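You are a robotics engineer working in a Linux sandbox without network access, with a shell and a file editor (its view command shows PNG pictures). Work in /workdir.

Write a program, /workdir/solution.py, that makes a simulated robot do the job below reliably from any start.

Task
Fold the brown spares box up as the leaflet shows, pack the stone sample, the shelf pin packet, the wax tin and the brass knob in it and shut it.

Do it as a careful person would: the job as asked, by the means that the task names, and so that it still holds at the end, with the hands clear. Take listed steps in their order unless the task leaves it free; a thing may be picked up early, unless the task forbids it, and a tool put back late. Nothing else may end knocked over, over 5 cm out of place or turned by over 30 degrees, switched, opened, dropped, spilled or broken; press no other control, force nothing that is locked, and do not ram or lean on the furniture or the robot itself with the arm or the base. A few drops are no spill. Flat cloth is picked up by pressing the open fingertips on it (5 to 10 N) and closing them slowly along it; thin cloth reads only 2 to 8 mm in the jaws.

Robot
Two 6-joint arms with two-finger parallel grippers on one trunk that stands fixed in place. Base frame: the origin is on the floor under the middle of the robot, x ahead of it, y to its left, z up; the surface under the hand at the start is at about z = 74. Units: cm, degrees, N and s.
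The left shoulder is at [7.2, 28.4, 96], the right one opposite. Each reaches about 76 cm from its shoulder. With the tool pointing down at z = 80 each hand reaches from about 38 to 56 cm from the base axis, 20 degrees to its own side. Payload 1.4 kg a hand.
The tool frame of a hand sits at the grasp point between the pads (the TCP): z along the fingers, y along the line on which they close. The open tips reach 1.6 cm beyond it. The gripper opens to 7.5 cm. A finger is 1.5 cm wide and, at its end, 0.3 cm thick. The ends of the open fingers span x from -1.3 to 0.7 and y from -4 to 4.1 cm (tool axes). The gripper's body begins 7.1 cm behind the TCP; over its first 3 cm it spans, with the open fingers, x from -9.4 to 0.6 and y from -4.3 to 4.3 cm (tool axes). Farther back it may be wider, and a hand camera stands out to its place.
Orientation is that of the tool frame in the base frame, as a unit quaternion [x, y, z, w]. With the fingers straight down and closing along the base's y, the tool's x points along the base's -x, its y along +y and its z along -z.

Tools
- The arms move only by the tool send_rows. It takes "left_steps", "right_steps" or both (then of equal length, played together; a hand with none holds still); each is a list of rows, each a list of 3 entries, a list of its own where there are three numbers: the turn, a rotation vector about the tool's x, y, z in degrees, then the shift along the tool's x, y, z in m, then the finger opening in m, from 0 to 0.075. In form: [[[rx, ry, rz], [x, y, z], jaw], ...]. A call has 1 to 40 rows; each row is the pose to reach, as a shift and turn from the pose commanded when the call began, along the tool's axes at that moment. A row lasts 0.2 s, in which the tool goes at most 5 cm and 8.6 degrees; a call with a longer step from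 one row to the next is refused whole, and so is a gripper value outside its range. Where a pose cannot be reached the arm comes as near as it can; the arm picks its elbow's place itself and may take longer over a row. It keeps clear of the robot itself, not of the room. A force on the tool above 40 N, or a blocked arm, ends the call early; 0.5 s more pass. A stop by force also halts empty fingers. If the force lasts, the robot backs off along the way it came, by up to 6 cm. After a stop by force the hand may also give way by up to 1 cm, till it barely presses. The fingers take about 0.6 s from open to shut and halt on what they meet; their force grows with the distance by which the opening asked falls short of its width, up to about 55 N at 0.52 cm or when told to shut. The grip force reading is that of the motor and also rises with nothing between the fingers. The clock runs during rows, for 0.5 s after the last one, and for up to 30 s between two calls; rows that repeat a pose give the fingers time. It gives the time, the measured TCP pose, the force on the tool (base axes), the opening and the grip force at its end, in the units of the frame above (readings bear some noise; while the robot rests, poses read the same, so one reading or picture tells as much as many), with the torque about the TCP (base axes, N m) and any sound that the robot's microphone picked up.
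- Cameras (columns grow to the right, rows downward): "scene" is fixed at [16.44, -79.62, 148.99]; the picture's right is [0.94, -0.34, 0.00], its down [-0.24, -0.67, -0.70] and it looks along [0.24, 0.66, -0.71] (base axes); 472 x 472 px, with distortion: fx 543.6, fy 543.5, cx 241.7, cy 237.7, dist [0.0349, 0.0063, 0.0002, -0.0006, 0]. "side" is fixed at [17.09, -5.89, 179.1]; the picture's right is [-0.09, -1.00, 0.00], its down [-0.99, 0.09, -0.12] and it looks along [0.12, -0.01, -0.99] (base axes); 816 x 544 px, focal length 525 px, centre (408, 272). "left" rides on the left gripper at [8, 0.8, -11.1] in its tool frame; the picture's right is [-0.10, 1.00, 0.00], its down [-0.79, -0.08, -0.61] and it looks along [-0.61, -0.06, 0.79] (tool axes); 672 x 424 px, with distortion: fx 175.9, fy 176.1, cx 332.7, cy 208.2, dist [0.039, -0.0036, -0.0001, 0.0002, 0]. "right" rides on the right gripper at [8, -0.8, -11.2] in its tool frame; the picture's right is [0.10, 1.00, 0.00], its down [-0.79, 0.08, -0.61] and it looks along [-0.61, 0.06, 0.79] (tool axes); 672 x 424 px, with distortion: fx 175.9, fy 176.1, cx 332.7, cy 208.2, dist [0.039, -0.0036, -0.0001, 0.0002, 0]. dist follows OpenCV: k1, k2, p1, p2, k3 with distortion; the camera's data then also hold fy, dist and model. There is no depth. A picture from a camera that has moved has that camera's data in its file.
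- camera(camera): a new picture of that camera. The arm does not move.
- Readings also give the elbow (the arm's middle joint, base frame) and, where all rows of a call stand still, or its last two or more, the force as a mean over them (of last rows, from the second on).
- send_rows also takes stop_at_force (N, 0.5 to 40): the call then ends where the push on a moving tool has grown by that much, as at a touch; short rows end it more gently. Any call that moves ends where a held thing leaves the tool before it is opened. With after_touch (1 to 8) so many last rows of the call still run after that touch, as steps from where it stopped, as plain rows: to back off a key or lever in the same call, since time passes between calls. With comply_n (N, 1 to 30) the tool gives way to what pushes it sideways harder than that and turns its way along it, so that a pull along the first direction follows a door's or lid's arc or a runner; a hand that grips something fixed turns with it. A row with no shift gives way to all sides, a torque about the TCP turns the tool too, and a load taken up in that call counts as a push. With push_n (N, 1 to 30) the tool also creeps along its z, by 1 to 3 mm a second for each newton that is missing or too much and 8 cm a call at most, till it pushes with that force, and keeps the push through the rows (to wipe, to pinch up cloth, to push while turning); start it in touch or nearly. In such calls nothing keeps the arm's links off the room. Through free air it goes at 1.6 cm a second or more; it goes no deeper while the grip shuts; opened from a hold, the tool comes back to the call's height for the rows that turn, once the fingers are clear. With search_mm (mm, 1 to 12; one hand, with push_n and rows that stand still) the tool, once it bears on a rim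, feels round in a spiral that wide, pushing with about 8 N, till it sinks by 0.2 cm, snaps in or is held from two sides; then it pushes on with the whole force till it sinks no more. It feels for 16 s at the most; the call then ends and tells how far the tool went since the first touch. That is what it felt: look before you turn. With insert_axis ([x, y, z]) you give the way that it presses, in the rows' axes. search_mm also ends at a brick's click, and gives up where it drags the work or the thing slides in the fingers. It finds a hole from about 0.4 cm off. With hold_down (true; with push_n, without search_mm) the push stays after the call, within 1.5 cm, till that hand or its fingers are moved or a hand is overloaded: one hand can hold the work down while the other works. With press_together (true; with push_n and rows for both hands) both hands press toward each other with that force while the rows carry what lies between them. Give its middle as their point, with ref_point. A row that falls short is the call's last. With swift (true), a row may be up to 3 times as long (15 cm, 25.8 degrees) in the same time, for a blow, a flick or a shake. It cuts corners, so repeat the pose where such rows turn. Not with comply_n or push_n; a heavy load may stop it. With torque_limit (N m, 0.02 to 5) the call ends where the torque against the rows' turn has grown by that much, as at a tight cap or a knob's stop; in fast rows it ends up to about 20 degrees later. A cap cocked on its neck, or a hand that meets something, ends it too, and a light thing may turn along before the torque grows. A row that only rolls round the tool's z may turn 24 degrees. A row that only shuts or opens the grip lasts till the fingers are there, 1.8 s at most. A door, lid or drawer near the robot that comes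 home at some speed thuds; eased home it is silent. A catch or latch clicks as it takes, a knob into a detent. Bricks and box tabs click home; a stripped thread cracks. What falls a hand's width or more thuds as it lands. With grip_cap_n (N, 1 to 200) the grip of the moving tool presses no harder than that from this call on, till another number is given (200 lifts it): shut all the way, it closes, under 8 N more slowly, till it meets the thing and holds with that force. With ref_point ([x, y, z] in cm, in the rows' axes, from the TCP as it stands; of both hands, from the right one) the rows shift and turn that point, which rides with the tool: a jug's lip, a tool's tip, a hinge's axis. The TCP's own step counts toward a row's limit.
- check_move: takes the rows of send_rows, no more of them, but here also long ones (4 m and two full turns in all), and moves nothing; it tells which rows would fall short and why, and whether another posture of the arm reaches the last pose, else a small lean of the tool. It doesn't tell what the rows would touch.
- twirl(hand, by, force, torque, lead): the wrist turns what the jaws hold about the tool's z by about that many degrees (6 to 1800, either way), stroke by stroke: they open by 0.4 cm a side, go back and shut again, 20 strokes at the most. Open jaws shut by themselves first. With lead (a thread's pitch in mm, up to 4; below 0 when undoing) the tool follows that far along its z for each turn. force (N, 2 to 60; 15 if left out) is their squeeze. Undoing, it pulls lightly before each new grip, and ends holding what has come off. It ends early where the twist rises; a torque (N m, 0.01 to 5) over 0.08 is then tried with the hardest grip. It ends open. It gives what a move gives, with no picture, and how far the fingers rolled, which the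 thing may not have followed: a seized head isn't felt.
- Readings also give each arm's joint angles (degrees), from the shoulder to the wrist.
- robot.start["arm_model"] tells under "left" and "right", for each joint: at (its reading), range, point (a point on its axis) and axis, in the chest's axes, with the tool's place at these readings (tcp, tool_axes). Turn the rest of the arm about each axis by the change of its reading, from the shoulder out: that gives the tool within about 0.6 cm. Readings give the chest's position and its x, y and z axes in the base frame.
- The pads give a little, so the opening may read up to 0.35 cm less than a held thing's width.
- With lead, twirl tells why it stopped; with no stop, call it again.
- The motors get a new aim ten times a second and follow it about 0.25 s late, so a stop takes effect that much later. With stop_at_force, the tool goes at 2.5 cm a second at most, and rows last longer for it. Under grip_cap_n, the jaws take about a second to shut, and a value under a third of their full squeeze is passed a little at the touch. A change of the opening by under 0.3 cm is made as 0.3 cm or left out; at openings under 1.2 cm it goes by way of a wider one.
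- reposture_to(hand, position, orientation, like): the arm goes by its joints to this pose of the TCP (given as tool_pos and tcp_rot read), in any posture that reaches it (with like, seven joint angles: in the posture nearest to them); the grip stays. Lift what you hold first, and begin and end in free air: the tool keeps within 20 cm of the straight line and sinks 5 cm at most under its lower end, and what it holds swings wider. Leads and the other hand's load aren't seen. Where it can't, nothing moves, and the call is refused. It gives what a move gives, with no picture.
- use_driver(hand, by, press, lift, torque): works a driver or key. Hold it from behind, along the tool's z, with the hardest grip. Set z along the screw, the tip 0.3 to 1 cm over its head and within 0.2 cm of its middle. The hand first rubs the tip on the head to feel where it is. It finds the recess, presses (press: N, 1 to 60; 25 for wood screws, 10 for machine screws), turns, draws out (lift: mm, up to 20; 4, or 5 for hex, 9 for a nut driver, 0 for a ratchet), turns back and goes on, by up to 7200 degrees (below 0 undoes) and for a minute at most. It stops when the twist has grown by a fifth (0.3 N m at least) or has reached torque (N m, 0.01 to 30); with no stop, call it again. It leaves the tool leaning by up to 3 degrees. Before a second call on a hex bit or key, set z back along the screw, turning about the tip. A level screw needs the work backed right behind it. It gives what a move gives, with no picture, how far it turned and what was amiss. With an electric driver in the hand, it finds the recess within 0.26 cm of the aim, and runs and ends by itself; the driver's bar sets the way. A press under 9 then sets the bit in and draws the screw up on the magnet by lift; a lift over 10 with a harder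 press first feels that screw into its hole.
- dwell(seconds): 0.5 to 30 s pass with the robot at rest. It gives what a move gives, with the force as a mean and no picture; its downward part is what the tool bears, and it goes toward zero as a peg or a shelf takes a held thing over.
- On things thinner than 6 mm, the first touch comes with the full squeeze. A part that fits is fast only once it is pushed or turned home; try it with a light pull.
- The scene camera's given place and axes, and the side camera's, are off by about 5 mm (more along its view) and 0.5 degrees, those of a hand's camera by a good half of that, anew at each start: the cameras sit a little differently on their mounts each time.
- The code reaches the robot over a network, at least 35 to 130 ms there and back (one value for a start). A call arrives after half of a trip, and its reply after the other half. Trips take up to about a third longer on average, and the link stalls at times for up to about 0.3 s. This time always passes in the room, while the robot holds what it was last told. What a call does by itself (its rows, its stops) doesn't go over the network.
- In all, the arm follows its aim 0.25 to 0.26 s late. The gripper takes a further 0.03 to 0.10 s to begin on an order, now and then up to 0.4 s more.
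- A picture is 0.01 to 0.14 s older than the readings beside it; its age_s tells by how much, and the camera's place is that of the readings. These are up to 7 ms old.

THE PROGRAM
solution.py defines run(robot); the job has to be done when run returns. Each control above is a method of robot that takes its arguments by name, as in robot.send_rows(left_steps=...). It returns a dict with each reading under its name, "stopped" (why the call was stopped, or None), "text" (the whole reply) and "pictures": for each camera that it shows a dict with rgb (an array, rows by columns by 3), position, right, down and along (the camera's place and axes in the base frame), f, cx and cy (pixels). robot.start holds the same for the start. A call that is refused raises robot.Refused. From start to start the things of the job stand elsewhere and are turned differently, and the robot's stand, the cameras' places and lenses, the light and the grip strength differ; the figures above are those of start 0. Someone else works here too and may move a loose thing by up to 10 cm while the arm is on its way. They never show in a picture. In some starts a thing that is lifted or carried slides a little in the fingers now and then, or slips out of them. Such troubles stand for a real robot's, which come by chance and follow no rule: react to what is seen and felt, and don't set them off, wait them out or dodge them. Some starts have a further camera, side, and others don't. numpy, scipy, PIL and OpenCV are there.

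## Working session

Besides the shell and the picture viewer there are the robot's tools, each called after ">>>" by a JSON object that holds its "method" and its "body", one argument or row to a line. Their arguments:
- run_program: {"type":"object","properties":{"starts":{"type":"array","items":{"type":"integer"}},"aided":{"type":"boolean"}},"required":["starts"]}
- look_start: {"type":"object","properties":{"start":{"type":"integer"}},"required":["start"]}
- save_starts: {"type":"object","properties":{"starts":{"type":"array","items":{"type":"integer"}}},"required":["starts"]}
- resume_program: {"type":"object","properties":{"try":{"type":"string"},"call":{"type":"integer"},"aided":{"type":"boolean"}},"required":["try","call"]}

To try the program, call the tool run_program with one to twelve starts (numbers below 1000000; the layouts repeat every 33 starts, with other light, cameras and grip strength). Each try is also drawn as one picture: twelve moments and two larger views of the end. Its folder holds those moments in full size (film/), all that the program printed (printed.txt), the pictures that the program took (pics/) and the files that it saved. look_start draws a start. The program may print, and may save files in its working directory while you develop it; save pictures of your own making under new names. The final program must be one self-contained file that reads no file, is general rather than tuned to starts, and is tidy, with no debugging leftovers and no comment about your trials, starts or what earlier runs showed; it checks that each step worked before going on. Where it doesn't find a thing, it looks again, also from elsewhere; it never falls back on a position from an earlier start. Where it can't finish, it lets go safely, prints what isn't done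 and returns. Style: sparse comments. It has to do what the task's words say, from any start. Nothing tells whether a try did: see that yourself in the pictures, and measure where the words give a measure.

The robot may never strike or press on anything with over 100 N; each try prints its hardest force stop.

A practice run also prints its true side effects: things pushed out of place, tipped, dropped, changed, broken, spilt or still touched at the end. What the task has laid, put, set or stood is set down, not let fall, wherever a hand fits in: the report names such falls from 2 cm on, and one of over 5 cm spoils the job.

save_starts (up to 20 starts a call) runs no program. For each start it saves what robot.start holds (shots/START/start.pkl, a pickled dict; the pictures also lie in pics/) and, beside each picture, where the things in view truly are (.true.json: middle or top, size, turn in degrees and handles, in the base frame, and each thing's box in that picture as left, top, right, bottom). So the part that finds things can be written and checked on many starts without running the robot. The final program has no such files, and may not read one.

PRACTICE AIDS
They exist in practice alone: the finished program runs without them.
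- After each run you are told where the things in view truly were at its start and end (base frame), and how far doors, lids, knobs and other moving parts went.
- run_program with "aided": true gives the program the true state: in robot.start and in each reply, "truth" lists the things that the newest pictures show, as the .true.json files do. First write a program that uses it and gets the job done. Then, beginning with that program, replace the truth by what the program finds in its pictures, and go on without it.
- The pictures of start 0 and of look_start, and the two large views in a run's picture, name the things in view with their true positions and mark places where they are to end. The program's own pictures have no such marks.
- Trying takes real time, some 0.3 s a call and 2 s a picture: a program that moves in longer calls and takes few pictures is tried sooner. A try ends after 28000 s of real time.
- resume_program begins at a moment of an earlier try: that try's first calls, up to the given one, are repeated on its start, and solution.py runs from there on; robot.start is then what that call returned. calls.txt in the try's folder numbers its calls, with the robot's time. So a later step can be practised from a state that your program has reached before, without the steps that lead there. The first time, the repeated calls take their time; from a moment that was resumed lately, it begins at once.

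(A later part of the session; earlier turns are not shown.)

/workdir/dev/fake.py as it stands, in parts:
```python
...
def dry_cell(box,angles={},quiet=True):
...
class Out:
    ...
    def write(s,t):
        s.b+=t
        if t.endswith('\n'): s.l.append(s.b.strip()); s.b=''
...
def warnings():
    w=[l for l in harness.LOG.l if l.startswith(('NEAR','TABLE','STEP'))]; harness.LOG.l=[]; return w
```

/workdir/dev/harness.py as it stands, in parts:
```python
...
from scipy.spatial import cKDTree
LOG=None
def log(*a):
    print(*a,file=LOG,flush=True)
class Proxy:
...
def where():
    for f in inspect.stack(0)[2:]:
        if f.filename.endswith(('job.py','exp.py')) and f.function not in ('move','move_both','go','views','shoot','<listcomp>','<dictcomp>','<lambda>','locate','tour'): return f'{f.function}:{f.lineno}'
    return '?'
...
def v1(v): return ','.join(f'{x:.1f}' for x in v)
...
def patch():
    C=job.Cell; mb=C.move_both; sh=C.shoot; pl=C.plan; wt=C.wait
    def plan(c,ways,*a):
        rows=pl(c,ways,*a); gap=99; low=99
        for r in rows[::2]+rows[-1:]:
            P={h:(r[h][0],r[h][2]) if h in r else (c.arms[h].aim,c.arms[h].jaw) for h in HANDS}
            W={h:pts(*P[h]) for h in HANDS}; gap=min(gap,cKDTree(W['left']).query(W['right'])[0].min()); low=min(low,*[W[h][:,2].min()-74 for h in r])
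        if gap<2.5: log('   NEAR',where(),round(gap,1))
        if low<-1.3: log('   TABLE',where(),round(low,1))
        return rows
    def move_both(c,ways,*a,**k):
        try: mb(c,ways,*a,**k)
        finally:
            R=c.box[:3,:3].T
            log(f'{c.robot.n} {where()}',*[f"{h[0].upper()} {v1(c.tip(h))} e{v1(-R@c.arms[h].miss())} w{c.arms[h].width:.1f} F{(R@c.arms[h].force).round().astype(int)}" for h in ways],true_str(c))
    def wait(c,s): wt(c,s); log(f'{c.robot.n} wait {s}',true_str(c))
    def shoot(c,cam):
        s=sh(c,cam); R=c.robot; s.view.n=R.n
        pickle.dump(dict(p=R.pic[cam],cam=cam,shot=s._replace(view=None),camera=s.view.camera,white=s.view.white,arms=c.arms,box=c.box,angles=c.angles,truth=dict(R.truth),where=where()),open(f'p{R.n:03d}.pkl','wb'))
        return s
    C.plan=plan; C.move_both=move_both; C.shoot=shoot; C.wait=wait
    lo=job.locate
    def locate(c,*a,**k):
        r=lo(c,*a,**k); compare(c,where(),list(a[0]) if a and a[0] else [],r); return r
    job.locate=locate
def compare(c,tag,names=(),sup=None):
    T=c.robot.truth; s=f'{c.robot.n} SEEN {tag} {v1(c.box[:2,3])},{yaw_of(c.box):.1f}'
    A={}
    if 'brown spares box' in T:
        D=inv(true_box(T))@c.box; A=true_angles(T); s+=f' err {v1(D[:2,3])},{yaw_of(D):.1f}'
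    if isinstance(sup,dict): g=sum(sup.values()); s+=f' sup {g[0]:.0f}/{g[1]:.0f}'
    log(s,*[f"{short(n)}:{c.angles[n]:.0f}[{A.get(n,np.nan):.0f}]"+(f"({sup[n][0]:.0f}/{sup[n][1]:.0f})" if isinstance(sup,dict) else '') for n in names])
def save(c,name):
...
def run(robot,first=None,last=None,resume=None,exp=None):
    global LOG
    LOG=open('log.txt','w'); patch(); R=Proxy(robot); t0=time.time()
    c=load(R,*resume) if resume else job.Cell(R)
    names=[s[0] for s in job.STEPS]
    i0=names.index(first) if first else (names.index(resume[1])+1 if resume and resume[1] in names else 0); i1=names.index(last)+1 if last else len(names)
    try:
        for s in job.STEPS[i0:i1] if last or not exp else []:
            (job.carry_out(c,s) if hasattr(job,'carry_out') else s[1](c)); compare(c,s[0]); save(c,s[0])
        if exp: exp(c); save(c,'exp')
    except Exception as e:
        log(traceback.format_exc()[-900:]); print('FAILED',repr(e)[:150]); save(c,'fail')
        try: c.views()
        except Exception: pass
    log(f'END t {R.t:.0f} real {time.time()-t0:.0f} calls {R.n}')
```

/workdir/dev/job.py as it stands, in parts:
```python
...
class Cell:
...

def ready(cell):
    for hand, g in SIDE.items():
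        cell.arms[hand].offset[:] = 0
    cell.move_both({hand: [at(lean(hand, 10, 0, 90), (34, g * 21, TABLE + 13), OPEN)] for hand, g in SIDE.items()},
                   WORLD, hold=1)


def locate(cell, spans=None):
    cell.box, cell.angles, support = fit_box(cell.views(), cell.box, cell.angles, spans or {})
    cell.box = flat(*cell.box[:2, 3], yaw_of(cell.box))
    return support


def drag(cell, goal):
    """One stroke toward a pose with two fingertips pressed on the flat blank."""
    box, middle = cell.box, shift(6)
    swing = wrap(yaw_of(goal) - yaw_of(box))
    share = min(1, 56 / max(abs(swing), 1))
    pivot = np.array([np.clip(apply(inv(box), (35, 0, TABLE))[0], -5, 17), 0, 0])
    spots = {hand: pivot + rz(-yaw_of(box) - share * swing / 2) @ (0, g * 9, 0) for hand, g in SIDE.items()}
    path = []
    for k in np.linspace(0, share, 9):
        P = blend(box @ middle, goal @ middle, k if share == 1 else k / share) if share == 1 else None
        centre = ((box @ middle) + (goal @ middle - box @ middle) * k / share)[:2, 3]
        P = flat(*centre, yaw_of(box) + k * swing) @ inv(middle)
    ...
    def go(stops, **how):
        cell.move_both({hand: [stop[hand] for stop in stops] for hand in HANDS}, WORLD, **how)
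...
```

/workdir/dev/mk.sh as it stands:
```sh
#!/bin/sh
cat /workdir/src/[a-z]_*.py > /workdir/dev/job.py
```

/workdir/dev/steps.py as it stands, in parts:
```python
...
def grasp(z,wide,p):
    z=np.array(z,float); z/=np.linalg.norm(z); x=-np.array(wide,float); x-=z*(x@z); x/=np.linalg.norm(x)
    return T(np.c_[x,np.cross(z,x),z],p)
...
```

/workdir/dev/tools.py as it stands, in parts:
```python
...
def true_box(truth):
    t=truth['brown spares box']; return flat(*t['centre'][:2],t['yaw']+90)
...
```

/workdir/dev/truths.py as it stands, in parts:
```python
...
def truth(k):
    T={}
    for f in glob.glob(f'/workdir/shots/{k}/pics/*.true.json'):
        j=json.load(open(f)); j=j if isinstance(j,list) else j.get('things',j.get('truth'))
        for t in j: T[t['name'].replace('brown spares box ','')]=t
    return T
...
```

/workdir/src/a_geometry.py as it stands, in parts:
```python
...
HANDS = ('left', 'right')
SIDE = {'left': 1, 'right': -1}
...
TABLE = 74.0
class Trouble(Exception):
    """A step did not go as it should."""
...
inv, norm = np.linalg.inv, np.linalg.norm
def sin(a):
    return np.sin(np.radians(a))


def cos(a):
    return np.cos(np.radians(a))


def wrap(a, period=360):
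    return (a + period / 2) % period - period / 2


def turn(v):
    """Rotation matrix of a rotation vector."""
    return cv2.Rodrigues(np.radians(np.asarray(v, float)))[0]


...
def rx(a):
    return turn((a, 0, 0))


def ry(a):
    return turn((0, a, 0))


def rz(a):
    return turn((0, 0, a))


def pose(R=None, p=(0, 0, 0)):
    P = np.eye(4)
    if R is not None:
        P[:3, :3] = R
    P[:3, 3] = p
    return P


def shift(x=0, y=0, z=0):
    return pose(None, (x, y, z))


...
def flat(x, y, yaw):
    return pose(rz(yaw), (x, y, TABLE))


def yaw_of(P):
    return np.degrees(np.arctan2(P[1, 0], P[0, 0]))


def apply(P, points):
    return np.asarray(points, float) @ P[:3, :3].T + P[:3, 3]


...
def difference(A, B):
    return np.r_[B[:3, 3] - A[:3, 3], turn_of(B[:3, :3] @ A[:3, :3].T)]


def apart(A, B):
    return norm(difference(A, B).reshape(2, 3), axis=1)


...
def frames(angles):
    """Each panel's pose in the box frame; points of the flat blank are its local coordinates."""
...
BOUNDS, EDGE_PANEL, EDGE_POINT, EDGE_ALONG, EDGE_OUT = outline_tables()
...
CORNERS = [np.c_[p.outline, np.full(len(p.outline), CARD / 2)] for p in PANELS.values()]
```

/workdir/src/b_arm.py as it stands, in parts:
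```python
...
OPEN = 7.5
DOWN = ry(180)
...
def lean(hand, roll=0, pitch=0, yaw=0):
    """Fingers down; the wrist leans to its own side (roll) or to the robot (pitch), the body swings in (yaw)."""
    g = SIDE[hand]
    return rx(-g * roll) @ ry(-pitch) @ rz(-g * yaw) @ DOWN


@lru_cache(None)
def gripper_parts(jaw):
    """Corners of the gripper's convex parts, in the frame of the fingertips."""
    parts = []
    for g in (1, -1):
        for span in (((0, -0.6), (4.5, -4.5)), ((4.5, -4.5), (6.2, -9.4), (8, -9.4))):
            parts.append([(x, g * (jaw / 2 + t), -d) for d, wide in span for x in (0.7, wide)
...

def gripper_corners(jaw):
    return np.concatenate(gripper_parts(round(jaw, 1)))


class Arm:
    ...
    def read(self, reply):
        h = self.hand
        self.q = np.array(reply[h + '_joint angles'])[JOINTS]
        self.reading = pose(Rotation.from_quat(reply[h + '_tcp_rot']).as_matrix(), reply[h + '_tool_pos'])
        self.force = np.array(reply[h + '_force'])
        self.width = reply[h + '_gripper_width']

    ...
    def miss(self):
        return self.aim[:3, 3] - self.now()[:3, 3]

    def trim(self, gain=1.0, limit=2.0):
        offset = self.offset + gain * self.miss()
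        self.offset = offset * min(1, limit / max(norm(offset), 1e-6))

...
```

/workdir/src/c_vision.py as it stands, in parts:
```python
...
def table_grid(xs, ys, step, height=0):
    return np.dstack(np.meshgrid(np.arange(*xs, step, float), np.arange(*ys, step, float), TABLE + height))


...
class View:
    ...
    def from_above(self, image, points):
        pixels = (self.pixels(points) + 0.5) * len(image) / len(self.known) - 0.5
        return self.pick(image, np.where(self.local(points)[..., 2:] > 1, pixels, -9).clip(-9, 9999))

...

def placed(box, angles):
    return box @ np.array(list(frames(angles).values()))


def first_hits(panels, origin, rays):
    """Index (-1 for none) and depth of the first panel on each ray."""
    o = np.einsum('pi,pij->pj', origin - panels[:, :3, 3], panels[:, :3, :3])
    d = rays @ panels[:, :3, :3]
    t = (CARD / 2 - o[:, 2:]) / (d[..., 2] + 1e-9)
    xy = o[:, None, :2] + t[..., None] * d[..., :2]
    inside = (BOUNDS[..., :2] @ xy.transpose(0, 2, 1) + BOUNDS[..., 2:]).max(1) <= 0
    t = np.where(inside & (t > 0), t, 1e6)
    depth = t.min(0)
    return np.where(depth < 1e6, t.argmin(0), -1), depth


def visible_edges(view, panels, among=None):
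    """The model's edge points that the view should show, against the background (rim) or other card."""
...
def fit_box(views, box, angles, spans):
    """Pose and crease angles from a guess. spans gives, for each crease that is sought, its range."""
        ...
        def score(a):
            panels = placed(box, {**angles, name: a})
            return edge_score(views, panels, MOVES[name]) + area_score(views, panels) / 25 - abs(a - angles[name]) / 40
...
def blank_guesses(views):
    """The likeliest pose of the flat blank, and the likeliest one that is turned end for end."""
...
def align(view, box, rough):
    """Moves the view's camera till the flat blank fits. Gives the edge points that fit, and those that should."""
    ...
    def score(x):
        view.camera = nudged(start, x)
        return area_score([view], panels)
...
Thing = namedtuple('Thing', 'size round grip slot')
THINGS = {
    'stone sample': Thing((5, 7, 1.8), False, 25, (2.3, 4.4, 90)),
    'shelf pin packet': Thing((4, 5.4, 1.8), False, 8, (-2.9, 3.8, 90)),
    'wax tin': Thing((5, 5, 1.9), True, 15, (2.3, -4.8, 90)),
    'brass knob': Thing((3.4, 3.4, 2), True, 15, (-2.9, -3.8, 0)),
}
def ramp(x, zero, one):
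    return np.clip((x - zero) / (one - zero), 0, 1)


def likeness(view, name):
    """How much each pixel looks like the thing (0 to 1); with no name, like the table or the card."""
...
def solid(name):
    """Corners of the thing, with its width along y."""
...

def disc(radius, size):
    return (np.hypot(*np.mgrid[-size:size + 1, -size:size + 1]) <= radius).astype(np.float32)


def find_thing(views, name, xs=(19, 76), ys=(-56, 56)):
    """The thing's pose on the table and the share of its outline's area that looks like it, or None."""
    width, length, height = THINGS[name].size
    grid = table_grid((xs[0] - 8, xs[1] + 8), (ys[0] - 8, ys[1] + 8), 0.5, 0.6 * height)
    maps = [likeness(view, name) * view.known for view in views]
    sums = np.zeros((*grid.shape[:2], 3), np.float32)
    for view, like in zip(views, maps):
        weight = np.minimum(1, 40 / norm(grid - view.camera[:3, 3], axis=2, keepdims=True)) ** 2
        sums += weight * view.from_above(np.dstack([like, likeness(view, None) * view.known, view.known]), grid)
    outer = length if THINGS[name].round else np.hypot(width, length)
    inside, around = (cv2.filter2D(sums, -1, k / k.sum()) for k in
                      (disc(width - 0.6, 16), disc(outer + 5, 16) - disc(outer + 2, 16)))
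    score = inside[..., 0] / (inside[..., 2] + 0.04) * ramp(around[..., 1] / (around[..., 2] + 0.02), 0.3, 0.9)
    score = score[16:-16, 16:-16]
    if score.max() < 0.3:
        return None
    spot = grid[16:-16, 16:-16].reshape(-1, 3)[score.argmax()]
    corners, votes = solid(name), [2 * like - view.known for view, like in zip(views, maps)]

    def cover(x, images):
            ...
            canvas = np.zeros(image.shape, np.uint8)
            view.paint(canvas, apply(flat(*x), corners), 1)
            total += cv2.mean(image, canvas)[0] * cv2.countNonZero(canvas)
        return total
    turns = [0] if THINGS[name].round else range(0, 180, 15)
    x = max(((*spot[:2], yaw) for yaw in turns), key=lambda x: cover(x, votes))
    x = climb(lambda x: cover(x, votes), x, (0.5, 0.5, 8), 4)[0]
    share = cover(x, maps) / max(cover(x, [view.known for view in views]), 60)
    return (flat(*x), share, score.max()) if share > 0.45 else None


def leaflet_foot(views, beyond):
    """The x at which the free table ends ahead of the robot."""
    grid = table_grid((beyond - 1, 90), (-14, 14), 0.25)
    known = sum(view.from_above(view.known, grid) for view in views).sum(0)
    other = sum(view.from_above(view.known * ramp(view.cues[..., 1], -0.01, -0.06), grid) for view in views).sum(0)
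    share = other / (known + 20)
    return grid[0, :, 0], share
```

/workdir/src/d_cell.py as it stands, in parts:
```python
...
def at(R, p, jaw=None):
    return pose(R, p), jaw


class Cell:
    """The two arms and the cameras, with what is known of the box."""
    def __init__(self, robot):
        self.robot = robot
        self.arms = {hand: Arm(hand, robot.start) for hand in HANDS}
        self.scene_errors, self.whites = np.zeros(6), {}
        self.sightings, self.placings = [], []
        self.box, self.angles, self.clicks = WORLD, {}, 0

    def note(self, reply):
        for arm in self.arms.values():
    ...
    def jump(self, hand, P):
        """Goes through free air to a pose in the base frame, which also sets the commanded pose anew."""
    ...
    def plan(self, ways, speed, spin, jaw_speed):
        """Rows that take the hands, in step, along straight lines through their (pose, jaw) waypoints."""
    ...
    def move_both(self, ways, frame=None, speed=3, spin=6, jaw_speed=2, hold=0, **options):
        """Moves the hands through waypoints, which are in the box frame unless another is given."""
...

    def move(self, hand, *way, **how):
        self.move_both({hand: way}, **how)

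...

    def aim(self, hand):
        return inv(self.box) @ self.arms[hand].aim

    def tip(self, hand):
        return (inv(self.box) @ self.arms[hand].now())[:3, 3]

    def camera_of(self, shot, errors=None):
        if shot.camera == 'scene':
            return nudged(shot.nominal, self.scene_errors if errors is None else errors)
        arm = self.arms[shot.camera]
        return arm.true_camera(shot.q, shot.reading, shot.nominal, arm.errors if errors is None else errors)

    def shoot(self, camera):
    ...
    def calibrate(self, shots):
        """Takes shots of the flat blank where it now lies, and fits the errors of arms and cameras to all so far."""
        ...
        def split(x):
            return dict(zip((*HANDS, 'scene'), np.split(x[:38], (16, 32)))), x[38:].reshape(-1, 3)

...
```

View /workdir/v/a.png

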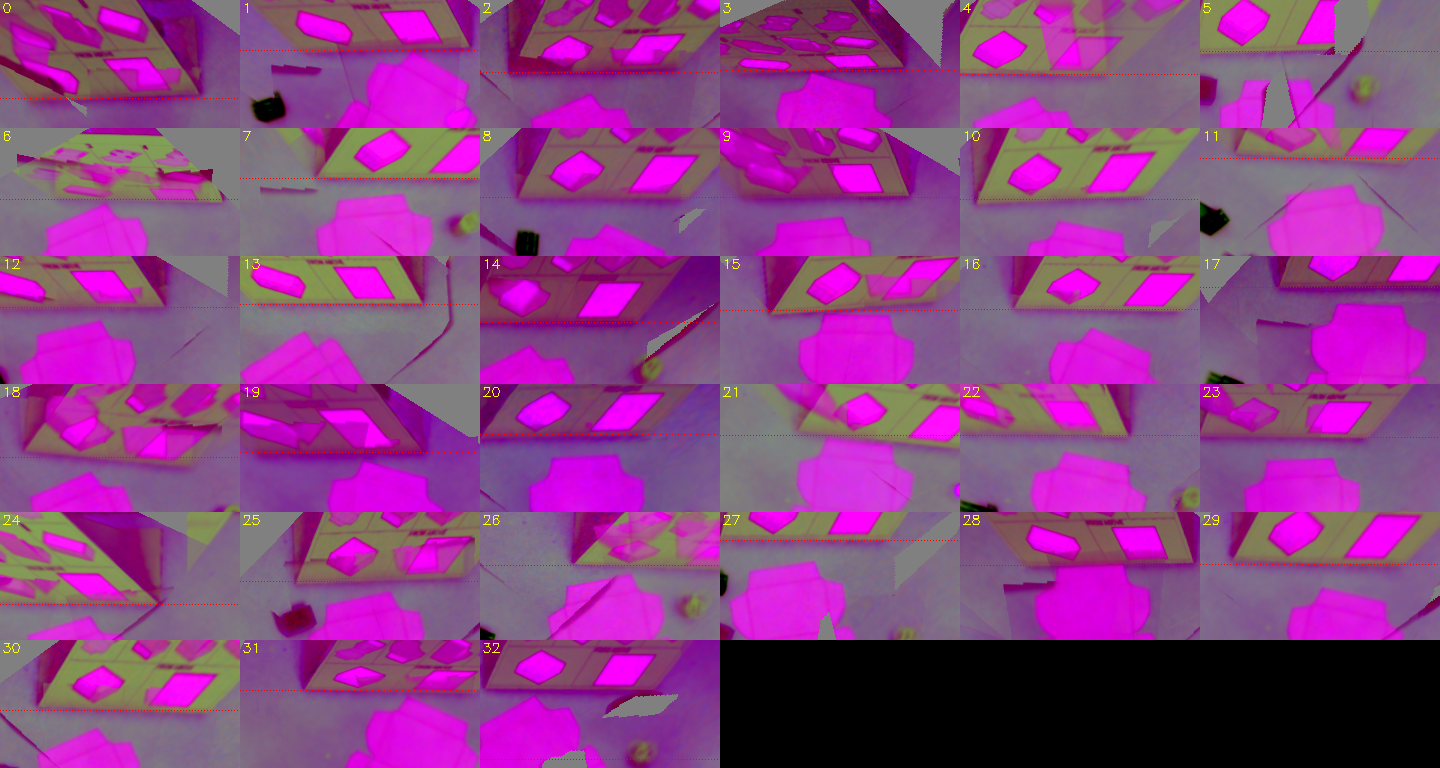

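```bash
cd /workdir && python - <<'E'
p='src/c_vision.py'; s=open(p).read()
a=s.index('def leaflet_foot')
s=s[:a]+'''def table_map(views, grid):
    """The share of the views in which each point looks like bare table or card."""
    sums = sum(view.from_above(np.dstack([likeness(view, None) * view.known, view.known]), grid) for view in views)
    return sums[..., 0] / (sums[..., 1] + 0.1)


def leaflet_foot(views, beyond):
    """The x at which the free table ends ahead of the robot; it is known to be free up to beyond."""
    grid = table_grid((beyond, 90), (-14, 14), 0.25)
    known = sum(view.from_above(view.known, grid) for view in views).sum(0)
    other = sum(view.from_above(view.known * ramp(view.cues[..., 1], -0.01, -0.06), grid) for view in views).sum(0)
    ends = (other > 0.3 * known) | (known < 20)
    lasting = np.convolve(ends, np.ones(6), 'valid') == 6
    return grid[0, lasting.argmax() if lasting.any() else -1, 0]
'''
s=s.replace("Thing((4, 5.4, 1.8), False, 8, (-2.9, 3.8, 90))","Thing((5.4, 4, 1.8), False, 8, (-2.9, 3.8, 0))")
s=s.replace("""    outer = length if THINGS[name].round else np.hypot(width, length)
    inside, around = (cv2.filter2D(sums, -1, k / k.sum()) for k in
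                      (disc(width - 0.6, 16), disc(outer + 5, 16) - disc(outer + 2, 16)))""","""    inside, around = (cv2.filter2D(sums, -1, k / k.sum()) for k in
                      (disc(min(width, length) - 0.6, 16), disc(2 * radius(name) + 5, 16) - disc(2 * radius(name) + 2, 16)))""")
s=s.replace('''def disc(radius, size):
    return (np.hypot(*np.mgrid[-size:size + 1, -size:size + 1]) <= radius).astype(np.float32)
''','''def radius(name):
    return norm(solid(name)[:, :2], axis=1).max()


def disc(reach, size):
    return (np.hypot(*np.mgrid[-size:size + 1, -size:size + 1]) <= reach).astype(np.float32)
''')
s=s.replace('''    return (flat(*x), share, score.max()) if share > 0.45 else None''','''    return flat(*x) if share > 0.55 else None''').replace('''"""The thing's pose on the table and the share of its outline's area that looks like it, or None."""''','''"""The thing's pose on the table, or None."""''')
open(p,'w').write(s)

p='src/a_geometry.py'; s=open(p).read()
s+='''

def placed(box, angles):
    return box @ np.array(list(frames(angles).values()))


def card_distance(panels, points):
    """About how far each point is from the nearest card."""
    local = (np.asarray(points, float) - panels[:, None, :3, 3]) @ panels[:, :3, :3]
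    beside = (BOUNDS[..., :2] @ local[..., :2].transpose(0, 2, 1) + BOUNDS[..., 2:]).max(1).clip(0)
    return np.hypot(beside, local[..., 2]).min(0)


def far_extent(box, angles):
    """The largest x that the box reaches."""
    return max(apply(P, corners)[:, 0].max() for P, corners in zip(placed(box, angles), CORNERS))
'''
open(p,'w').write(s)
p='src/c_vision.py'; s=open(p).read()
s=s.replace('''def placed(box, angles):
    return box @ np.array(list(frames(angles).values()))


''','')
open(p,'w').write(s)

p='src/b_arm.py'; s=open(p).read()
s=s.replace('''def gripper_corners(jaw):
    return np.concatenate(gripper_parts(round(jaw, 1)))
''','''@lru_cache(None)
def gripper_skin(jaw):
    """Points all over the gripper, in the frame of the fingertips."""
    return np.unique(np.concatenate([(k * part[:, None] + (1 - k) * part).reshape(-1, 3)
                                     for part in gripper_parts(jaw) for k in (0.25, 0.5)]).round(1), axis=0)
''')
open(p,'w').write(s)

p='src/d_cell.py'; s=open(p).read()
s=s.replace('''        self.box, self.angles, self.clicks = WORLD, {}, 0
''','''        self.box, self.angles, self.clicks = WORLD, {}, 0
        self.things, self.table, self.limit = {}, None, None
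''')
s=s.replace('''    def move(self, hand, *way, **how):
''','''    def reaches(self, ways, frame=WORLD):
        try:
            self.plan({hand: [(frame @ P, jaw) for P, jaw in way] for hand, way in ways.items()}, 4, 10, OPEN)
        except Unreachable:
            return False
        return True

    def move(self, hand, *way, **how):
''')
s=s.replace('''    def aim(self, hand):
''','''    def settle(self, hand, gain=1.0, limit=2.0):
        """Moves on by what the hand is short of its aim."""
        arm = self.arms[hand]
        arm.trim(gain, limit)
        self.move(hand, (arm.aim, None), frame=WORLD, hold=1)

    def relax(self, *hands):
        for hand in hands:
            self.arms[hand].offset = np.zeros(3)

    def aim(self, hand):
''')
s+='''

def ready(cell):
    """Both hands beside the box, looking at it."""
    cell.relax(*HANDS)
    cell.move_both({hand: [at(lean(hand, 10, 0, 90), (34, g * 21, TABLE + 13), OPEN)] for hand, g in SIDE.items()},
                   WORLD, hold=1)


def tour(cell, poses, frame=None):
    """Shots by both hands from mirrored poses (lean angles, place)."""
    shots = []
    for angles, (x, y, z) in poses:
        cell.move_both({hand: [at(lean(hand, *angles), (x, g * y, z), OPEN)] for hand, g in SIDE.items()},
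                       frame, hold=1)
        shots += [cell.shoot(hand) for hand in HANDS]
    return shots


def locate(cell, spans=None):
    cell.box, cell.angles, support = fit_box(cell.views(), cell.box, cell.angles, spans or {})
    cell.box = flat(*cell.box[:2, 3], yaw_of(cell.box))
    return support
'''
open(p,'w').write(s)
E
cat > src/e_things.py <<'E'


# ---------------------------------------------------------------- handling the things

SURVEY = [((0, 0, 0), (33, 17, 98)), ((10, 22, 25), (42, 16, 98)), ((-10, 5, -15), (38, 32, 98)),
          ((15, 0, 75), (33, 20, 94))]
PAD = 0.5


def raised(P, height):
    return shift(z=height) @ P


def home(hand, jaw=None):
    return at(lean(hand, 0, 0, 15), (34, SIDE[hand] * 25, TABLE + 15), jaw)


def spot_near(cell, views, name, where, within):
    x, y = where[:2, 3]
    return find_thing(views, name, (x - within, x + within), (y - within, y + within))


def search(cell, names):
    """Looks the table over, from more and more places, till these things are found."""
    views = []
    for stop in SURVEY:
        views += [shot.view for shot in tour(cell, [stop], WORLD)] + cell.views(['scene'])
        cell.things.update({name: find_thing(views, name) for name in names})
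        if all(cell.things[name] is not None for name in names):
            return
    raise Trouble('the ' + ' and the '.join(name for name in names if cell.things[name] is None) + ' cannot be found')


def leeway(cell, name, P):
    """The room that the open gripper at P has from the table, the other things and the raised card."""
    points = apply(P, gripper_skin(OPEN))
    low = points[points[:, 2] < TABLE + 2.4]
    gaps = [norm(low[:, :2] - where[:2, 3], axis=1).min() - radius(other)
            for other, where in cell.things.items() if other != name and where is not None]
    if cell.angles:
        gaps.append(card_distance(placed(cell.box, cell.angles), points[points[:, 2] > TABLE + 1.5]).min() - 0.5)
    return min(gaps + [2]) if points[:, 2].min() > TABLE + 0.1 else -9


def grasps(cell, hand, name, tilts, crosswise):
    """Fingertip poses in the thing's frame that take it by its sides, the handiest first."""
    where, thing = cell.things[name], THINGS[name]
    ahead = np.degrees(np.arctan2(*(where[:2, 3] - cell.arms[hand].points[0][:2])[::-1]))
    found = []
    for yaw in range(0, 360, 15 if thing.round else 90 if crosswise and thing.size[1] < 6 else 180):
        twist = wrap(yaw_of(where) + yaw - ahead)
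        for tilt in tilts:
            for roll in (0, -np.sign(twist) * 10) if tilt else (0,):
                G = pose(rz(yaw)) @ pose(rx(-roll) @ ry(-tilt) @ DOWN, (0.7 * sin(tilt), 0, PAD + abs(roll) * 0.04))
                room = leeway(cell, name, where @ G)
                if room > -0.5 and abs(twist) < 135:
                    found.append((abs(tilt) + 2 * abs(roll) + abs(twist) / 8 + 40 * max(0, 1 - room), G))
    return [G for _, G in sorted(found, key=lambda f: f[0])]


def approach(cell, hand, name, tilts, crosswise):
    """Brings the open hand over the thing and gives the grasp, or None if there is none within reach."""
    for G in grasps(cell, hand, name, tilts, crosswise):
        P = cell.things[name] @ G
        for way in [(raised(P, 9), OPEN)], [home(hand, OPEN), (raised(P, 9), OPEN)]:
            if cell.reaches({hand: way + [(P, OPEN), (raised(shift(0.4) @ P, 3), OPEN)]}):
                cell.move(hand, *way, frame=WORLD, hold=1)
                return G
    return None


def pull_in(cell, hand, name):
    """Slides a thing that lies too far or too near for a grasp, with the fingertips on its top."""
    where, arm = cell.things[name], cell.arms[hand]
    top = where[:3, 3] + (0, 0, THINGS[name].size[2])
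    way_in = np.r_[np.array([38, SIDE[hand] * 33]) - top[:2], 0]
    way_in *= min(1, 12 / norm(way_in))
    ahead = np.degrees(np.arctan2(*(top - arm.points[0])[1::-1]))
    for R in [rz(ahead) @ ry(-tilt) @ DOWN for tilt in (15, 30, 45, 52)] + [lean(hand, 0, 0, 90)]:
        down = [home(hand, 0), at(R, top + (0, 0, 6)), at(R, top + (0, 0, 1))]
        if cell.reaches({hand: down + [at(R, top - (0, 0, 0.5)), at(R, top + way_in)]}):
            cell.move(hand, *down, frame=WORLD)
            cell.move(hand, at(R, top - (0, 0, 0.4)), at(R, top + way_in - (0, 0, 0.4)), frame=WORLD, speed=1)
            cell.move(hand, at(R, top + way_in + (0, 0, 9), OPEN), frame=WORLD, hold=1)
            cell.things[name] = spot_near(cell, cell.views([hand]), name, shift(*way_in / 2) @ where, 12)
            return
    raise Trouble(f'the {name} is out of reach')


def pick(cell, name, tilts=(0,), crosswise=False):
    """Takes the thing by its sides, still on the table. Gives the hand and the grasp."""
    thing = THINGS[name]
    for _ in range(6):
        if cell.things[name] is None:
            search(cell, [name])
        hand = 'left' if cell.things[name][1, 3] > 0 else 'right'
        arm = cell.arms[hand]
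        cell.relax(hand)
        G = approach(cell, hand, name, tilts, crosswise)
        if G is None:
            pull_in(cell, hand, name)
            continue
        for height, within in (3, 1.5), (2.6, 0.8):
            before = cell.things[name]
            seen = cell.things[name] = spot_near(cell, cell.views([hand]), name, before, 13)
            if seen is None:
                break
            swing = 0 if thing.round else wrap(yaw_of(seen) - yaw_of(before), 180)
            seen = cell.things[name] = flat(*seen[:2, 3], yaw_of(before) + swing)
            if apart(seen, before)[0] > within or abs(swing) > 12 or not cell.reaches({hand: [(seen @ G, OPEN)]}):
                break
            cell.move(hand, (raised(seen @ G, height), OPEN), frame=WORLD, speed=2, hold=1)
            arm.trim()
        else:
            cell.move(hand, (seen @ G, OPEN), frame=WORLD, speed=0.6, hold=1)
            if arm.miss()[2] > -0.7:
                cell.move(hand, (seen @ G, 0), frame=WORLD, hold=4, grip_cap_n=thing.grip)
                if min(thing.size[:2]) - 0.8 < arm.width < thing.size[0] + 0.4:
                    cell.relax(hand)
                    return hand, G
                cell.move(hand, (arm.aim, OPEN), frame=WORLD, hold=1)
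        cell.move(hand, (shift(z=TABLE + 9 - arm.aim[2, 3]) @ arm.aim, OPEN), frame=WORLD)
    raise Trouble(f'the {name} could not be taken')


def carry(cell, hand, name, way, **how):
    """Moves a held thing; if it has slipped out, the hand opens and rises."""
    arm = cell.arms[hand]
    width = arm.width
    cell.move(hand, *[(P, 0) for P in way], frame=WORLD, **how)
    if arm.width < width - 1:
        cell.things[name] = None
        raise Trouble(f'the {name} slipped out of the fingers')


def set_down(cell, hand, name, P, gap):
    """Lowers the held thing from just above to the fingertip pose P, and lets it go."""
    arm = cell.arms[hand]
    arm.trim()
    carry(cell, hand, name, [raised(P, 0.05)], speed=1, hold=1)
    jaw = min(arm.width + gap, OPEN)
    cell.move(hand, (P, jaw), frame=WORLD, hold=2)
    cell.relax(hand)
    cell.move(hand, (raised(P, 8), jaw), frame=WORLD, hold=1)


def park(cell, name, is_free):
    """Sets a thing aside, where it is out of the way and easy to take again."""
    hand, G = pick(cell, name, (0, 12, 24, 34, 42), True)
    where, g = cell.things[name], SIDE[hand]
    others = [P[:2, 3] for other, P in cell.things.items() if other != name and P is not None]
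    spots = [np.array((x, g * y)) for x in range(28, 52, 2) for y in range(26, 47, 2)]
    spots = [p for p in spots if is_free(p, radius(name) + 1) and all(norm(p - q) > 10 for q in others)]
    for p in sorted(spots, key=lambda p: norm(p - where[:2, 3]) + norm(p - (38, g * 30))):
        heading = yaw_of(where @ G @ DOWN)
        for swing in sorted((0, -heading / 2, -heading), key=lambda a: abs(heading + a)):
            goal = flat(*p, yaw_of(where) + swing)
            way = [raised(where @ G, 2.8), raised(goal @ G, 2.8)]
            if cell.reaches({hand: [(P, 0) for P in way + [goal @ G, raised(goal @ G, 8)]]}):
                carry(cell, hand, name, way, speed=2, hold=1)
                set_down(cell, hand, name, goal @ G, OPEN)
                cell.things[name] = spot_near(cell, cell.views([hand]), name, goal, 6)
                cell.move(hand, home(hand, OPEN), frame=WORLD)
                return
    set_down(cell, hand, name, where @ G, OPEN)
    raise Trouble(f'there is no room to set the {name} aside')
E
cat > src/f_blank.py <<'E'


# ---------------------------------------------------------------- laying the blank out

TABLE_GRID = table_grid((0, 80), (-70, 70), 1)
MIDDLE = shift(6)


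def survey(cell):
    """Finds the blank, the things and the free table, and learns the errors of the arms."""
    for hand in sorted(HANDS, key=lambda h: SIDE[h] * cell.arms[h].reading[1, 3]):
        cell.jump(hand, pose(DOWN, (30, SIDE[hand] * 20, 97)))
    shots = [cell.shoot('scene')] + tour(cell, SURVEY, WORLD) + [cell.shoot('scene')]
    views = [shot.view for shot in shots]

    def fit(box):
        total = 0
        for shot in shots:
            shot.view.camera = cell.camera_of(shot)
            good, due = align(shot.view, box, True)
            total += 2 * good - due
        return total
    cell.box = max(blank_guesses(views), key=fit)
    cell.calibrate(shots)
    cell.limit = leaflet_foot(views, far_extent(cell.box, {}) - 1) - 1.2
    cell.table = table_map(views, TABLE_GRID) > 0.55
    cell.things = {name: find_thing(views, name) for name in THINGS}


def work_place(cell):
    return flat(min(39, cell.limit - far_extent(WORLD, {})), 0, 0)


def stroke(box, goal, limit, most):
    """Poses of the blank on its way toward the goal, turning by so much at the most."""
    swing = np.clip(wrap(yaw_of(goal) - yaw_of(box)), -most, most)
    a, b = (box @ MIDDLE)[:2, 3], (goal @ MIDDLE)[:2, 3]
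    path = [flat(*a + k * (b - a), yaw_of(box) + k * swing) @ inv(MIDDLE) for k in np.linspace(0, 1, 9)]
    return [box] + [shift(min(0, limit - far_extent(P, {}))) @ P for P in path[1:]]


def clear_table(cell):
    """Sets aside what lies where the blank and the hands will go, or is awkward to reach."""
    path = [cell.box]
    for _ in range(4):
        path += stroke(path[-1], work_place(cell), cell.limit, 56)
    swept = np.concatenate([placed(P, {}) for P in path]).reshape(len(path), -1, 4, 4)

    def out_of_the_way(p, room):
        return abs(p[1]) - room > 23 and all(card_distance(panels, [(*p, TABLE)])[0] > room + 1.5 for panels in swept)

    def is_free(p, room):
        under = norm(TABLE_GRID[..., :2] - p, axis=2) < room + 1
        for name, P in first_seen.items():
            under &= norm(TABLE_GRID[..., :2] - P[:2, 3], axis=2) > radius(name) + 3
        return out_of_the_way(p, room) and cell.table[under].all()

    missing = [name for name, P in cell.things.items() if P is None]
    if missing:
        search(cell, missing)
    first_seen = dict(cell.things)
    cell.move_both({hand: [home(hand, OPEN)] for hand in HANDS}, WORLD)
    for name in sorted(THINGS, key=lambda n: -abs(cell.things[n][1, 3])):
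        p = cell.things[name][:2, 3]
        if not out_of_the_way(p, radius(name)) or norm(abs(p) - (6, 30)) > 46:
            park(cell, name, is_free)


def press_spots(box, swing, widest):
    """Two spots on the blank, far apart, that lie left and right of each other halfway through a turn."""
    pivot = np.array([np.clip(apply(inv(box), (36, 0, TABLE))[0], -3, 15), 0, 0])
    ring, panels = [(2 * cos(a), 2 * sin(a), 0) for a in range(0, 360, 45)], placed(WORLD, {})
    spots = {}
    for hand, g in SIDE.items():
        line = [pivot + rz(-yaw_of(box) - swing / 2) @ (0, g * r, 0) for r in np.arange(widest, 6, -1)]
        spots[hand] = next((p for p in line if card_distance(panels, p + ring).max() < 0.3), line[-1])
    return spots


def drag(cell, goal):
    """One stroke toward the goal with two fingertips pressed on the flat blank."""
    def ways(*stops):
        return {hand: [at(lean(hand, 15), apply(P, spots[hand]) + (0, 0, z), 0) for P, z in stops] for hand in HANDS}

    for widest, most in (17, 56), (14, 40), (12, 25), (9, 15):
        path = stroke(cell.box, goal, cell.limit, most)
        spots = press_spots(cell.box, wrap(yaw_of(path[-1]) - yaw_of(cell.box)), widest)
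        if cell.reaches(ways((cell.box, 7), *[(P, -0.5) for P in path], (path[-1], 5))):
            break
    cell.move_both(ways((cell.box, 7), (cell.box, 1.5)), WORLD)
    cell.move_both(ways((cell.box, -0.5)), WORLD, speed=0.7, hold=1)
    for hand, arm in cell.arms.items():
        arm.offset = np.array([0, 0, cell.tip(hand)[2] - 0.35])
    cell.move_both(ways(*[(P, 0) for P in path]), WORLD, speed=1.2, hold=1)
    for arm in cell.arms.values():
        arm.offset[:2] = arm.miss()[:2].clip(-1.5, 1.5) * 0.7
    cell.move_both(ways((path[-1], 0)), WORLD, hold=1)
    for arm in cell.arms.values():
        arm.offset[:2] = 0
    cell.move_both(ways((path[-1], 0), (path[-1], 5)), WORLD)
    cell.box = path[-1]


def lay_out(cell):
    """Slides and turns the blank to the place where both hands can work on it."""
    goal = work_place(cell)
    for _ in range(8):
        x, y, _, _, _, yaw = difference(goal, cell.box)
        if -1 < x < 1.2 and abs(y) < 2 and abs(yaw) < 4:
            return
        drag(cell, goal)
        ready(cell)
        locate(cell)
    raise Trouble('the flat box does not slide into place')


CLOSE_UPS = [((10, 0, 0), (-4, 12, 16)), ((45, -10, 0), (-2, 12, 8)), ((20, 10, 45), (0, 12, 10)),
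             ((15, 0, 90), (-4, 13, 8)), ((5, 10, 10), (4, 9, 9)), ((30, 0, -20), (-2, 9, 10))]


def close_look(cell):
    shots = tour(cell, CLOSE_UPS)
    ready(cell)
    cell.calibrate(shots + [cell.shoot('scene')])
    for roll, y in (15, 8), (55, 9):
        ways = lambda *zs: {hand: [at(lean(hand, roll), (0, g * y, z), 0) for z in zs] for hand, g in SIDE.items()}
        cell.move_both(ways(6, 1.5))
        cell.move_both(ways(-0.4), speed=0.7, hold=1)
        cell.move_both(ways(6))
    ready(cell)
E
cat > src/z_run.py <<'E'


STEPS = [('survey', survey), ('clear', clear_table), ('lay', lay_out), ('close', close_look)]
E
python - <<'E'
p='/workdir/dev/harness.py'; s=open(p).read()
s=s.replace("('move','move_both',","('move','carry','settle','reaches','move_both',")
s=s.replace("""        rows=pl(c,ways,*a); gap=99; low=99
""","""        rows=pl(c,ways,*a); gap=99; low=99
        if a[1]==10: return rows
""")
s=s.replace("""    job.locate=locate
""","""    job.locate=locate
    ft=job.find_thing
    def find_thing(v,n,*a):
        r=ft(v,n,*a); t=PROXY[0].truth.get(n) if PROXY else None
        log('   THING',n.split()[-1],None if r is None else f'{v1(r[:2,3])},{yaw_of(r):.0f}',*([] if t is None or r is None else ['err',v1(r[:2,3]-t['centre'][:2]),0 if THINGS[n].round else round(wrap(yaw_of(r)-t['yaw']-90,180))]))
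        return r
    job.find_thing=find_thing
""").replace("LOG=None\n","LOG=None; PROXY=[]\n").replace("R=Proxy(robot); t0","R=Proxy(robot); PROXY.append(R); t0").replace("traceback.format_exc()[-900:]","' <- '.join(f'{f.name}:{f.lineno}' for f in traceback.extract_tb(e.__traceback__)[:0:-1]),repr(e)")
open(p,'w').write(s)
E
cat > dev/t14.py <<'E'
from fake import *
from truths import truth
job.locate=lambda c,*a:None
FOOT=[63.5,75,70,70,70,75,70,75,70,70,70,80,75,75,70,75,75,80,70,70,75,75,75,75,65,70,75,80,75,75,70,75,75]
job.spot_near=lambda c,v,n,where,w: where
mv=job.Cell.move
def move(c,h,*w,**k):
    keep=c.arms[h].width
    mv(c,h,*w,**k)
    if 'grip_cap_n' in k: c.held=3.9
    if w[-1][1]: c.held=None
    if getattr(c,'held',None): c.arms[h].width=c.held if c.arms[h].width<1 else c.arms[h].width
    if 'grip_cap_n' in k and k['grip_cap_n']!=15 or getattr(c,'big',0): c.arms[h].width=c.held=4.8 if c.held else c.arms[h].width
job.Cell.move=move
pk=job.pick
def pick(c,n,*a):
    c.big=n!='brass knob'
    if n=='brass knob': job.THINGS[n]=job.THINGS[n]._replace(size=(3.6,3.4,2))
    h,G=pk(c,n,*a); c.say.append(f"{n.split()[-1]}(t{np.degrees(np.arccos(-G[2,2])):.0f})"); return h,G
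job.pick=pick
pi=job.pull_in
def pull_in(c,h,n): c.say.append('PULL'); pi(c,h,n)
job.pull_in=pull_in
for k in map(int,sys.argv[1:] or range(33)):
    T=truth(k); c=dry_cell(true_box(T)); c.limit=FOOT[k]-1.2; c.say=[]; job.ready(c)
    c.table=job.TABLE_GRID[...,0]>FOOT[k]-52; c.things={n:flat(*T[n]['centre'][:2],T[n]['yaw']+90) for n in THINGS}
    try: job.clear_table(c); t=c.robot.t; job.lay_out(c); job.close_look(c); print(k,round(t),round(c.robot.t),*c.say,*warnings())
    except Trouble as e: print(k,*c.say,'!!',e,traceback.extract_tb(e.__traceback__)[-5].lineno if isinstance(e,Unreachable) else ''); warnings()
E
dev/mk.sh; cd dev; python t14.py
```

```text
Traceback (most recent call last):
  File "/workdir/dev/t14.py", line 27, in <module>
    try: job.clear_table(c); t=c.robot.t; job.lay_out(c); job.close_look(c); print(k,round(t),round(c.robot.t),*c.say,*warnings())
         ~~~~~~~~~~~~~~~^^^
  File "/workdir/dev/job.py", line 1133, in clear_table
    park(cell, name, is_free)
    ~~~~^^^^^^^^^^^^^^^^^^^^^
  File "/workdir/dev/job.py", line 1056, in park
    heading = yaw_of(where @ G @ DOWN)
                     ~~~~~~~~~~^~~~~~
ValueError: matmul: Input operand 1 has a mismatch in its core dimension 0, with gufunc signature (n?,k),(k,m?)->(n?,m?) (size 3 is different from 4)
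```

```bash
cd /workdir && sed -i 's/yaw_of(where @ G @ DOWN)/yaw_of((where @ G)[:3, :3] @ DOWN)/' src/e_things.py && dev/mk.sh; cd dev; python t14.py 2>&1 | cut -c1-170
```

```text
0 43 146 packet(t0) sample(t0)
1 81 133 knob(t0) packet(t24) tin(t0) sample(t0)
2 57 109 tin(t0) packet(t0) knob(t0)
3 40 90 tin(t0) knob(t0)
4 39 91 sample(t0) knob(t0)
Traceback (most recent call last):
  File "/workdir/dev/t14.py", line 27, in <module>
    try: job.clear_table(c); t=c.robot.t; job.lay_out(c); job.close_look(c); print(k,round(t),round(c.robot.t),*c.say,*warnings())
         ~~~~~~~~~~~~~~~^^^
  File "/workdir/dev/job.py", line 1133, in clear_table
    park(cell, name, is_free)
    ~~~~^^^^^^^^^^^^^^^^^^^^^
  File "/workdir/dev/job.py", line 1050, in park
    hand, G = pick(cell, name, (0, 12, 24, 34, 42), True)
              ~~~~^^^^^^^^^^^^^^^^^^^^^^^^^^^^^^^^^^^^^^^
  File "/workdir/dev/t14.py", line 19, in pick
    h,G=pk(c,n,*a); c.say.append(f"{n.split()[-1]}(t{np.degrees(np.arccos(-G[2,2])):.0f})"); return h,G
        ~~^^^^^^^^
  File "/workdir/dev/job.py", line 1002, in pick
    pull_in(cell, hand, name)
    ~~~~~~~^^^^^^^^^^^^^^^^^^
  File "/workdir/dev/t14.py", line 22, in pull_in
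    def pull_in(c,h,n): c.say.append('PULL'); pi(c,h,n)
                                              ~~^^^^^^^
  File "/workdir/dev/job.py", line 983, in pull_in
    cell.move(hand, *down, frame=WORLD)
    ~~~~~~~~~^^^^^^^^^^^^^^^^^^^^^^^^^^
  File "/workdir/dev/t14.py", line 13, in move
    if 'grip_cap_n' in k and k['grip_cap_n']!=15 or getattr(c,'big',0): c.arms[h].width=c.held=4.8 if c.held else c.arms[h].width
                                                                                                      ^^^^^^
AttributeError: 'Cell' object has no attribute 'held'
```

```bash
cd /workdir/dev; sed -i 's/c.say=\[\];/c.say=[]; c.held=None;/; s/^job.spot_near=.*/job.spot_near=lambda c,v,n,where,w: shift(*(c.arms["left" if where[1,3]>0 else "right"].aim[:2,3]-where[:2,3]))@where if w==12 else where/' t14.py; python t14.py $(seq 5 32) 2>&1 | cut -c1-170
```

```text
5 73 125 PULL sample(t0) knob(t0) tin(t34)
6 24 74 knob(t0)
7 65 115 packet(t0) tin(t24) sample(t0)
8 59 111 knob(t0) packet(t12) tin(t0)
9 43 94 packet(t12) tin(t0)
10 57 107 tin(t0) knob(t0) packet(t0)
11 62 112 knob(t0) packet(t34) sample(t0)
12 42 92 packet(t12) knob(t0)
13 40 125 knob(t0) tin(t0)
14 62 114 packet(t0) knob(t0) tin(t24)
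15 61 111 sample(t0) tin(t0) packet(t0)
16 60 110 sample(t0) tin(t0) packet(t0)
17 47 100 packet(t0) sample(t0)
18 41 92 tin(t0) packet(t0)
19 39 89 knob(t0) packet(t0)
20 41 91 tin(t0) knob(t0)
21 26 76 knob(t24)
22 63 113 tin(t12) packet(t0) knob(t0)
23 59 109 sample(t0) knob(t0) tin(t0)
24 40 92 tin(t0) knob(t0)
25 59 109 knob(t0) packet(t0) sample(t34)
26 69 119 packet(t0) tin(t24) sample(t0)
27 97 149 PULL PULL packet(t0) sample(t12) tin(t0) knob(t0)
28 40 90 knob(t0) packet(t0)
29 40 90 sample(t0) tin(t0)
30 42 92 sample(t0) packet(t0)
31 42 94 packet(t0) sample(t0)
32 27 79 tin(t24)
```

>>> {"method": "run_program", "body": {
  "starts": [27],
  "aided": true
}}

```text
start 27: the program ran to its end; ended at 85 s after 44 calls; force stops 0; side effects: none; picture: runs/042_start27/film.png
truly, at the start (base frame, cm): brown spares box middle [44.7, 9.8, 74.1], turned -81.0 degrees; stone sample middle [55.1, 30.5, 74.9], turned 66.0 degrees; brown spares box inside top [44.8, 9.9, 74.2], turned -81.0 degrees; shelf pin packet middle [69.1, 31.5, 74.9], turned -98.0 degrees; wax tin middle [54.6, -15.6, 74.9], turned 160.0 degrees; brass knob middle [39.7, -14.7, 75.0], turned 29.0 degrees; brown spares box right front ear middle [37.1, -4.2, 74.1], turned to -0.0 degrees (shut 90.0, open 0.0); brown spares box left front ear middle [33.2, 20.9, 74.1], turned to -0.0 degrees (shut 90.0, open 0.0); brown spares box right side middle [46.6, -2.7, 74.1], turned to 0.0 degrees (shut 90.0, open 0.0); brown spares box left side middle [42.7, 22.4, 74.1], turned to 0.0 degrees (shut 90.0, open 0.0); brown spares box inner wall middle [29.7, 7.5, 74.1], turned to -0.0 degrees (shut 90.0, open 0.0); brown spares box wall top middle [32.4, 7.9, 74.1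], turned to -0.0 degrees (shut 90.0, open 0.0); brown spares box front wall middle [35.2, 8.4, 74.1], turned to -0.0 degrees (shut 90.0, open 0.0); brown spares box left back ear middle [52.1, 23.8, 74.1], turned to 0.0 degrees (shut 90.0, open 0.0); brown spares box right back ear middle [56.0, -1.2, 74.1], turned to 0.0 degrees (shut 90.0, open 0.0); brown spares box back wall middle [54.1, 11.3, 74.1], turned to -0.0 degrees (shut 90.0, open 0.0)
truly, at the end (base frame, cm): brown spares box middle [44.5, 9.5, 74.1], turned -81.0 degrees; stone sample middle [52.9, 29.1, 74.9], turned 62.0 degrees; brown spares box inside top [44.7, 9.5, 74.2], turned -81.0 degrees; shelf pin packet middle [71.7, 31.6, 74.9], turned -97.0 degrees; wax tin middle [54.6, -15.6, 74.9], turned 160.0 degrees; brass knob middle [39.7, -14.7, 75.0], turned 29.0 degrees; brown spares box left lid wing middle [61.6, 24.1, 74.1], turned to 0.0 degrees (shut 90.0, open 0.0); brown spares box left back ear middle [51.9, 23.5, 74.1], turned to 0.0 degrees (shut 90.0, open 0.0); brown spares box left side middle [42.5, 22.0, 74.1], turned to 0.0 degrees (shut 90.0, open 0.0); brown spares box lid middle [63.1, 12.5, 74.1], turned to 0.0 degrees (shut 90.0, open 0.0); brown spares box back wall middle [54.0, 11.0, 74.1], turned to -0.0 degrees (shut 90.0, open 0.0); brown spares box lid flap middle [71.8, 13.8, 74.1], turned to 0.0 degrees (shut 90.0, open 0.0); brown spares box right front ear middle [37.0, -4.6, 74.1], turned to 0.0 degrees (shut 90.0, open 0.0); brown spares box right side middle [46.5, -3.1, 74.1], turned to 0.0 degrees (shut 90.0, open 0.0); brown spares box left front ear middle [33.0, 20.5, 74.1], turned to 0.0 degrees (shut 90.0, open 0.0); brown spares box right lid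 wing middle [65.3, 0.9, 74.1], turned to 0.0 degrees (shut 90.0, open 0.0)
truly, parts that move: brown spares box right front ear turns from 90 (shut) to 0 (open) degrees: -0 at the start, -0 to -0 on the way, 0 at the end; brown spares box left front ear turns from 90 (shut) to 0 (open) degrees: -0 at the start, -0 to -0 on the way, 0 at the end; brown spares box right side turns from 90 (shut) to 0 (open) degrees: 0 at the start, 0 to 0 on the way, 0 at the end; brown spares box left side turns from 90 (shut) to 0 (open) degrees: 0 at the start, 0 to 0 on the way, 0 at the end; brown spares box inner wall turns from 90 (shut) to 0 (open) degrees: -0 at the start, -0 to -0 on the way, -0 at the end; brown spares box wall top turns from 90 (shut) to 0 (open) degrees: -0 at the start, -0 to -0 on the way, -0 at the end; brown spares box front wall turns from 90 (shut) to 0 (open) degrees: -0 at the start, -0 to -0 on the way, 0 at the end; brown spares box left back ear turns from 90 (shut) to 0 (open) degrees: 0 at the start, 0 to 0 on the way, 0 at the end
FAILED Trouble('the shelf pin packet could not be taken')
```

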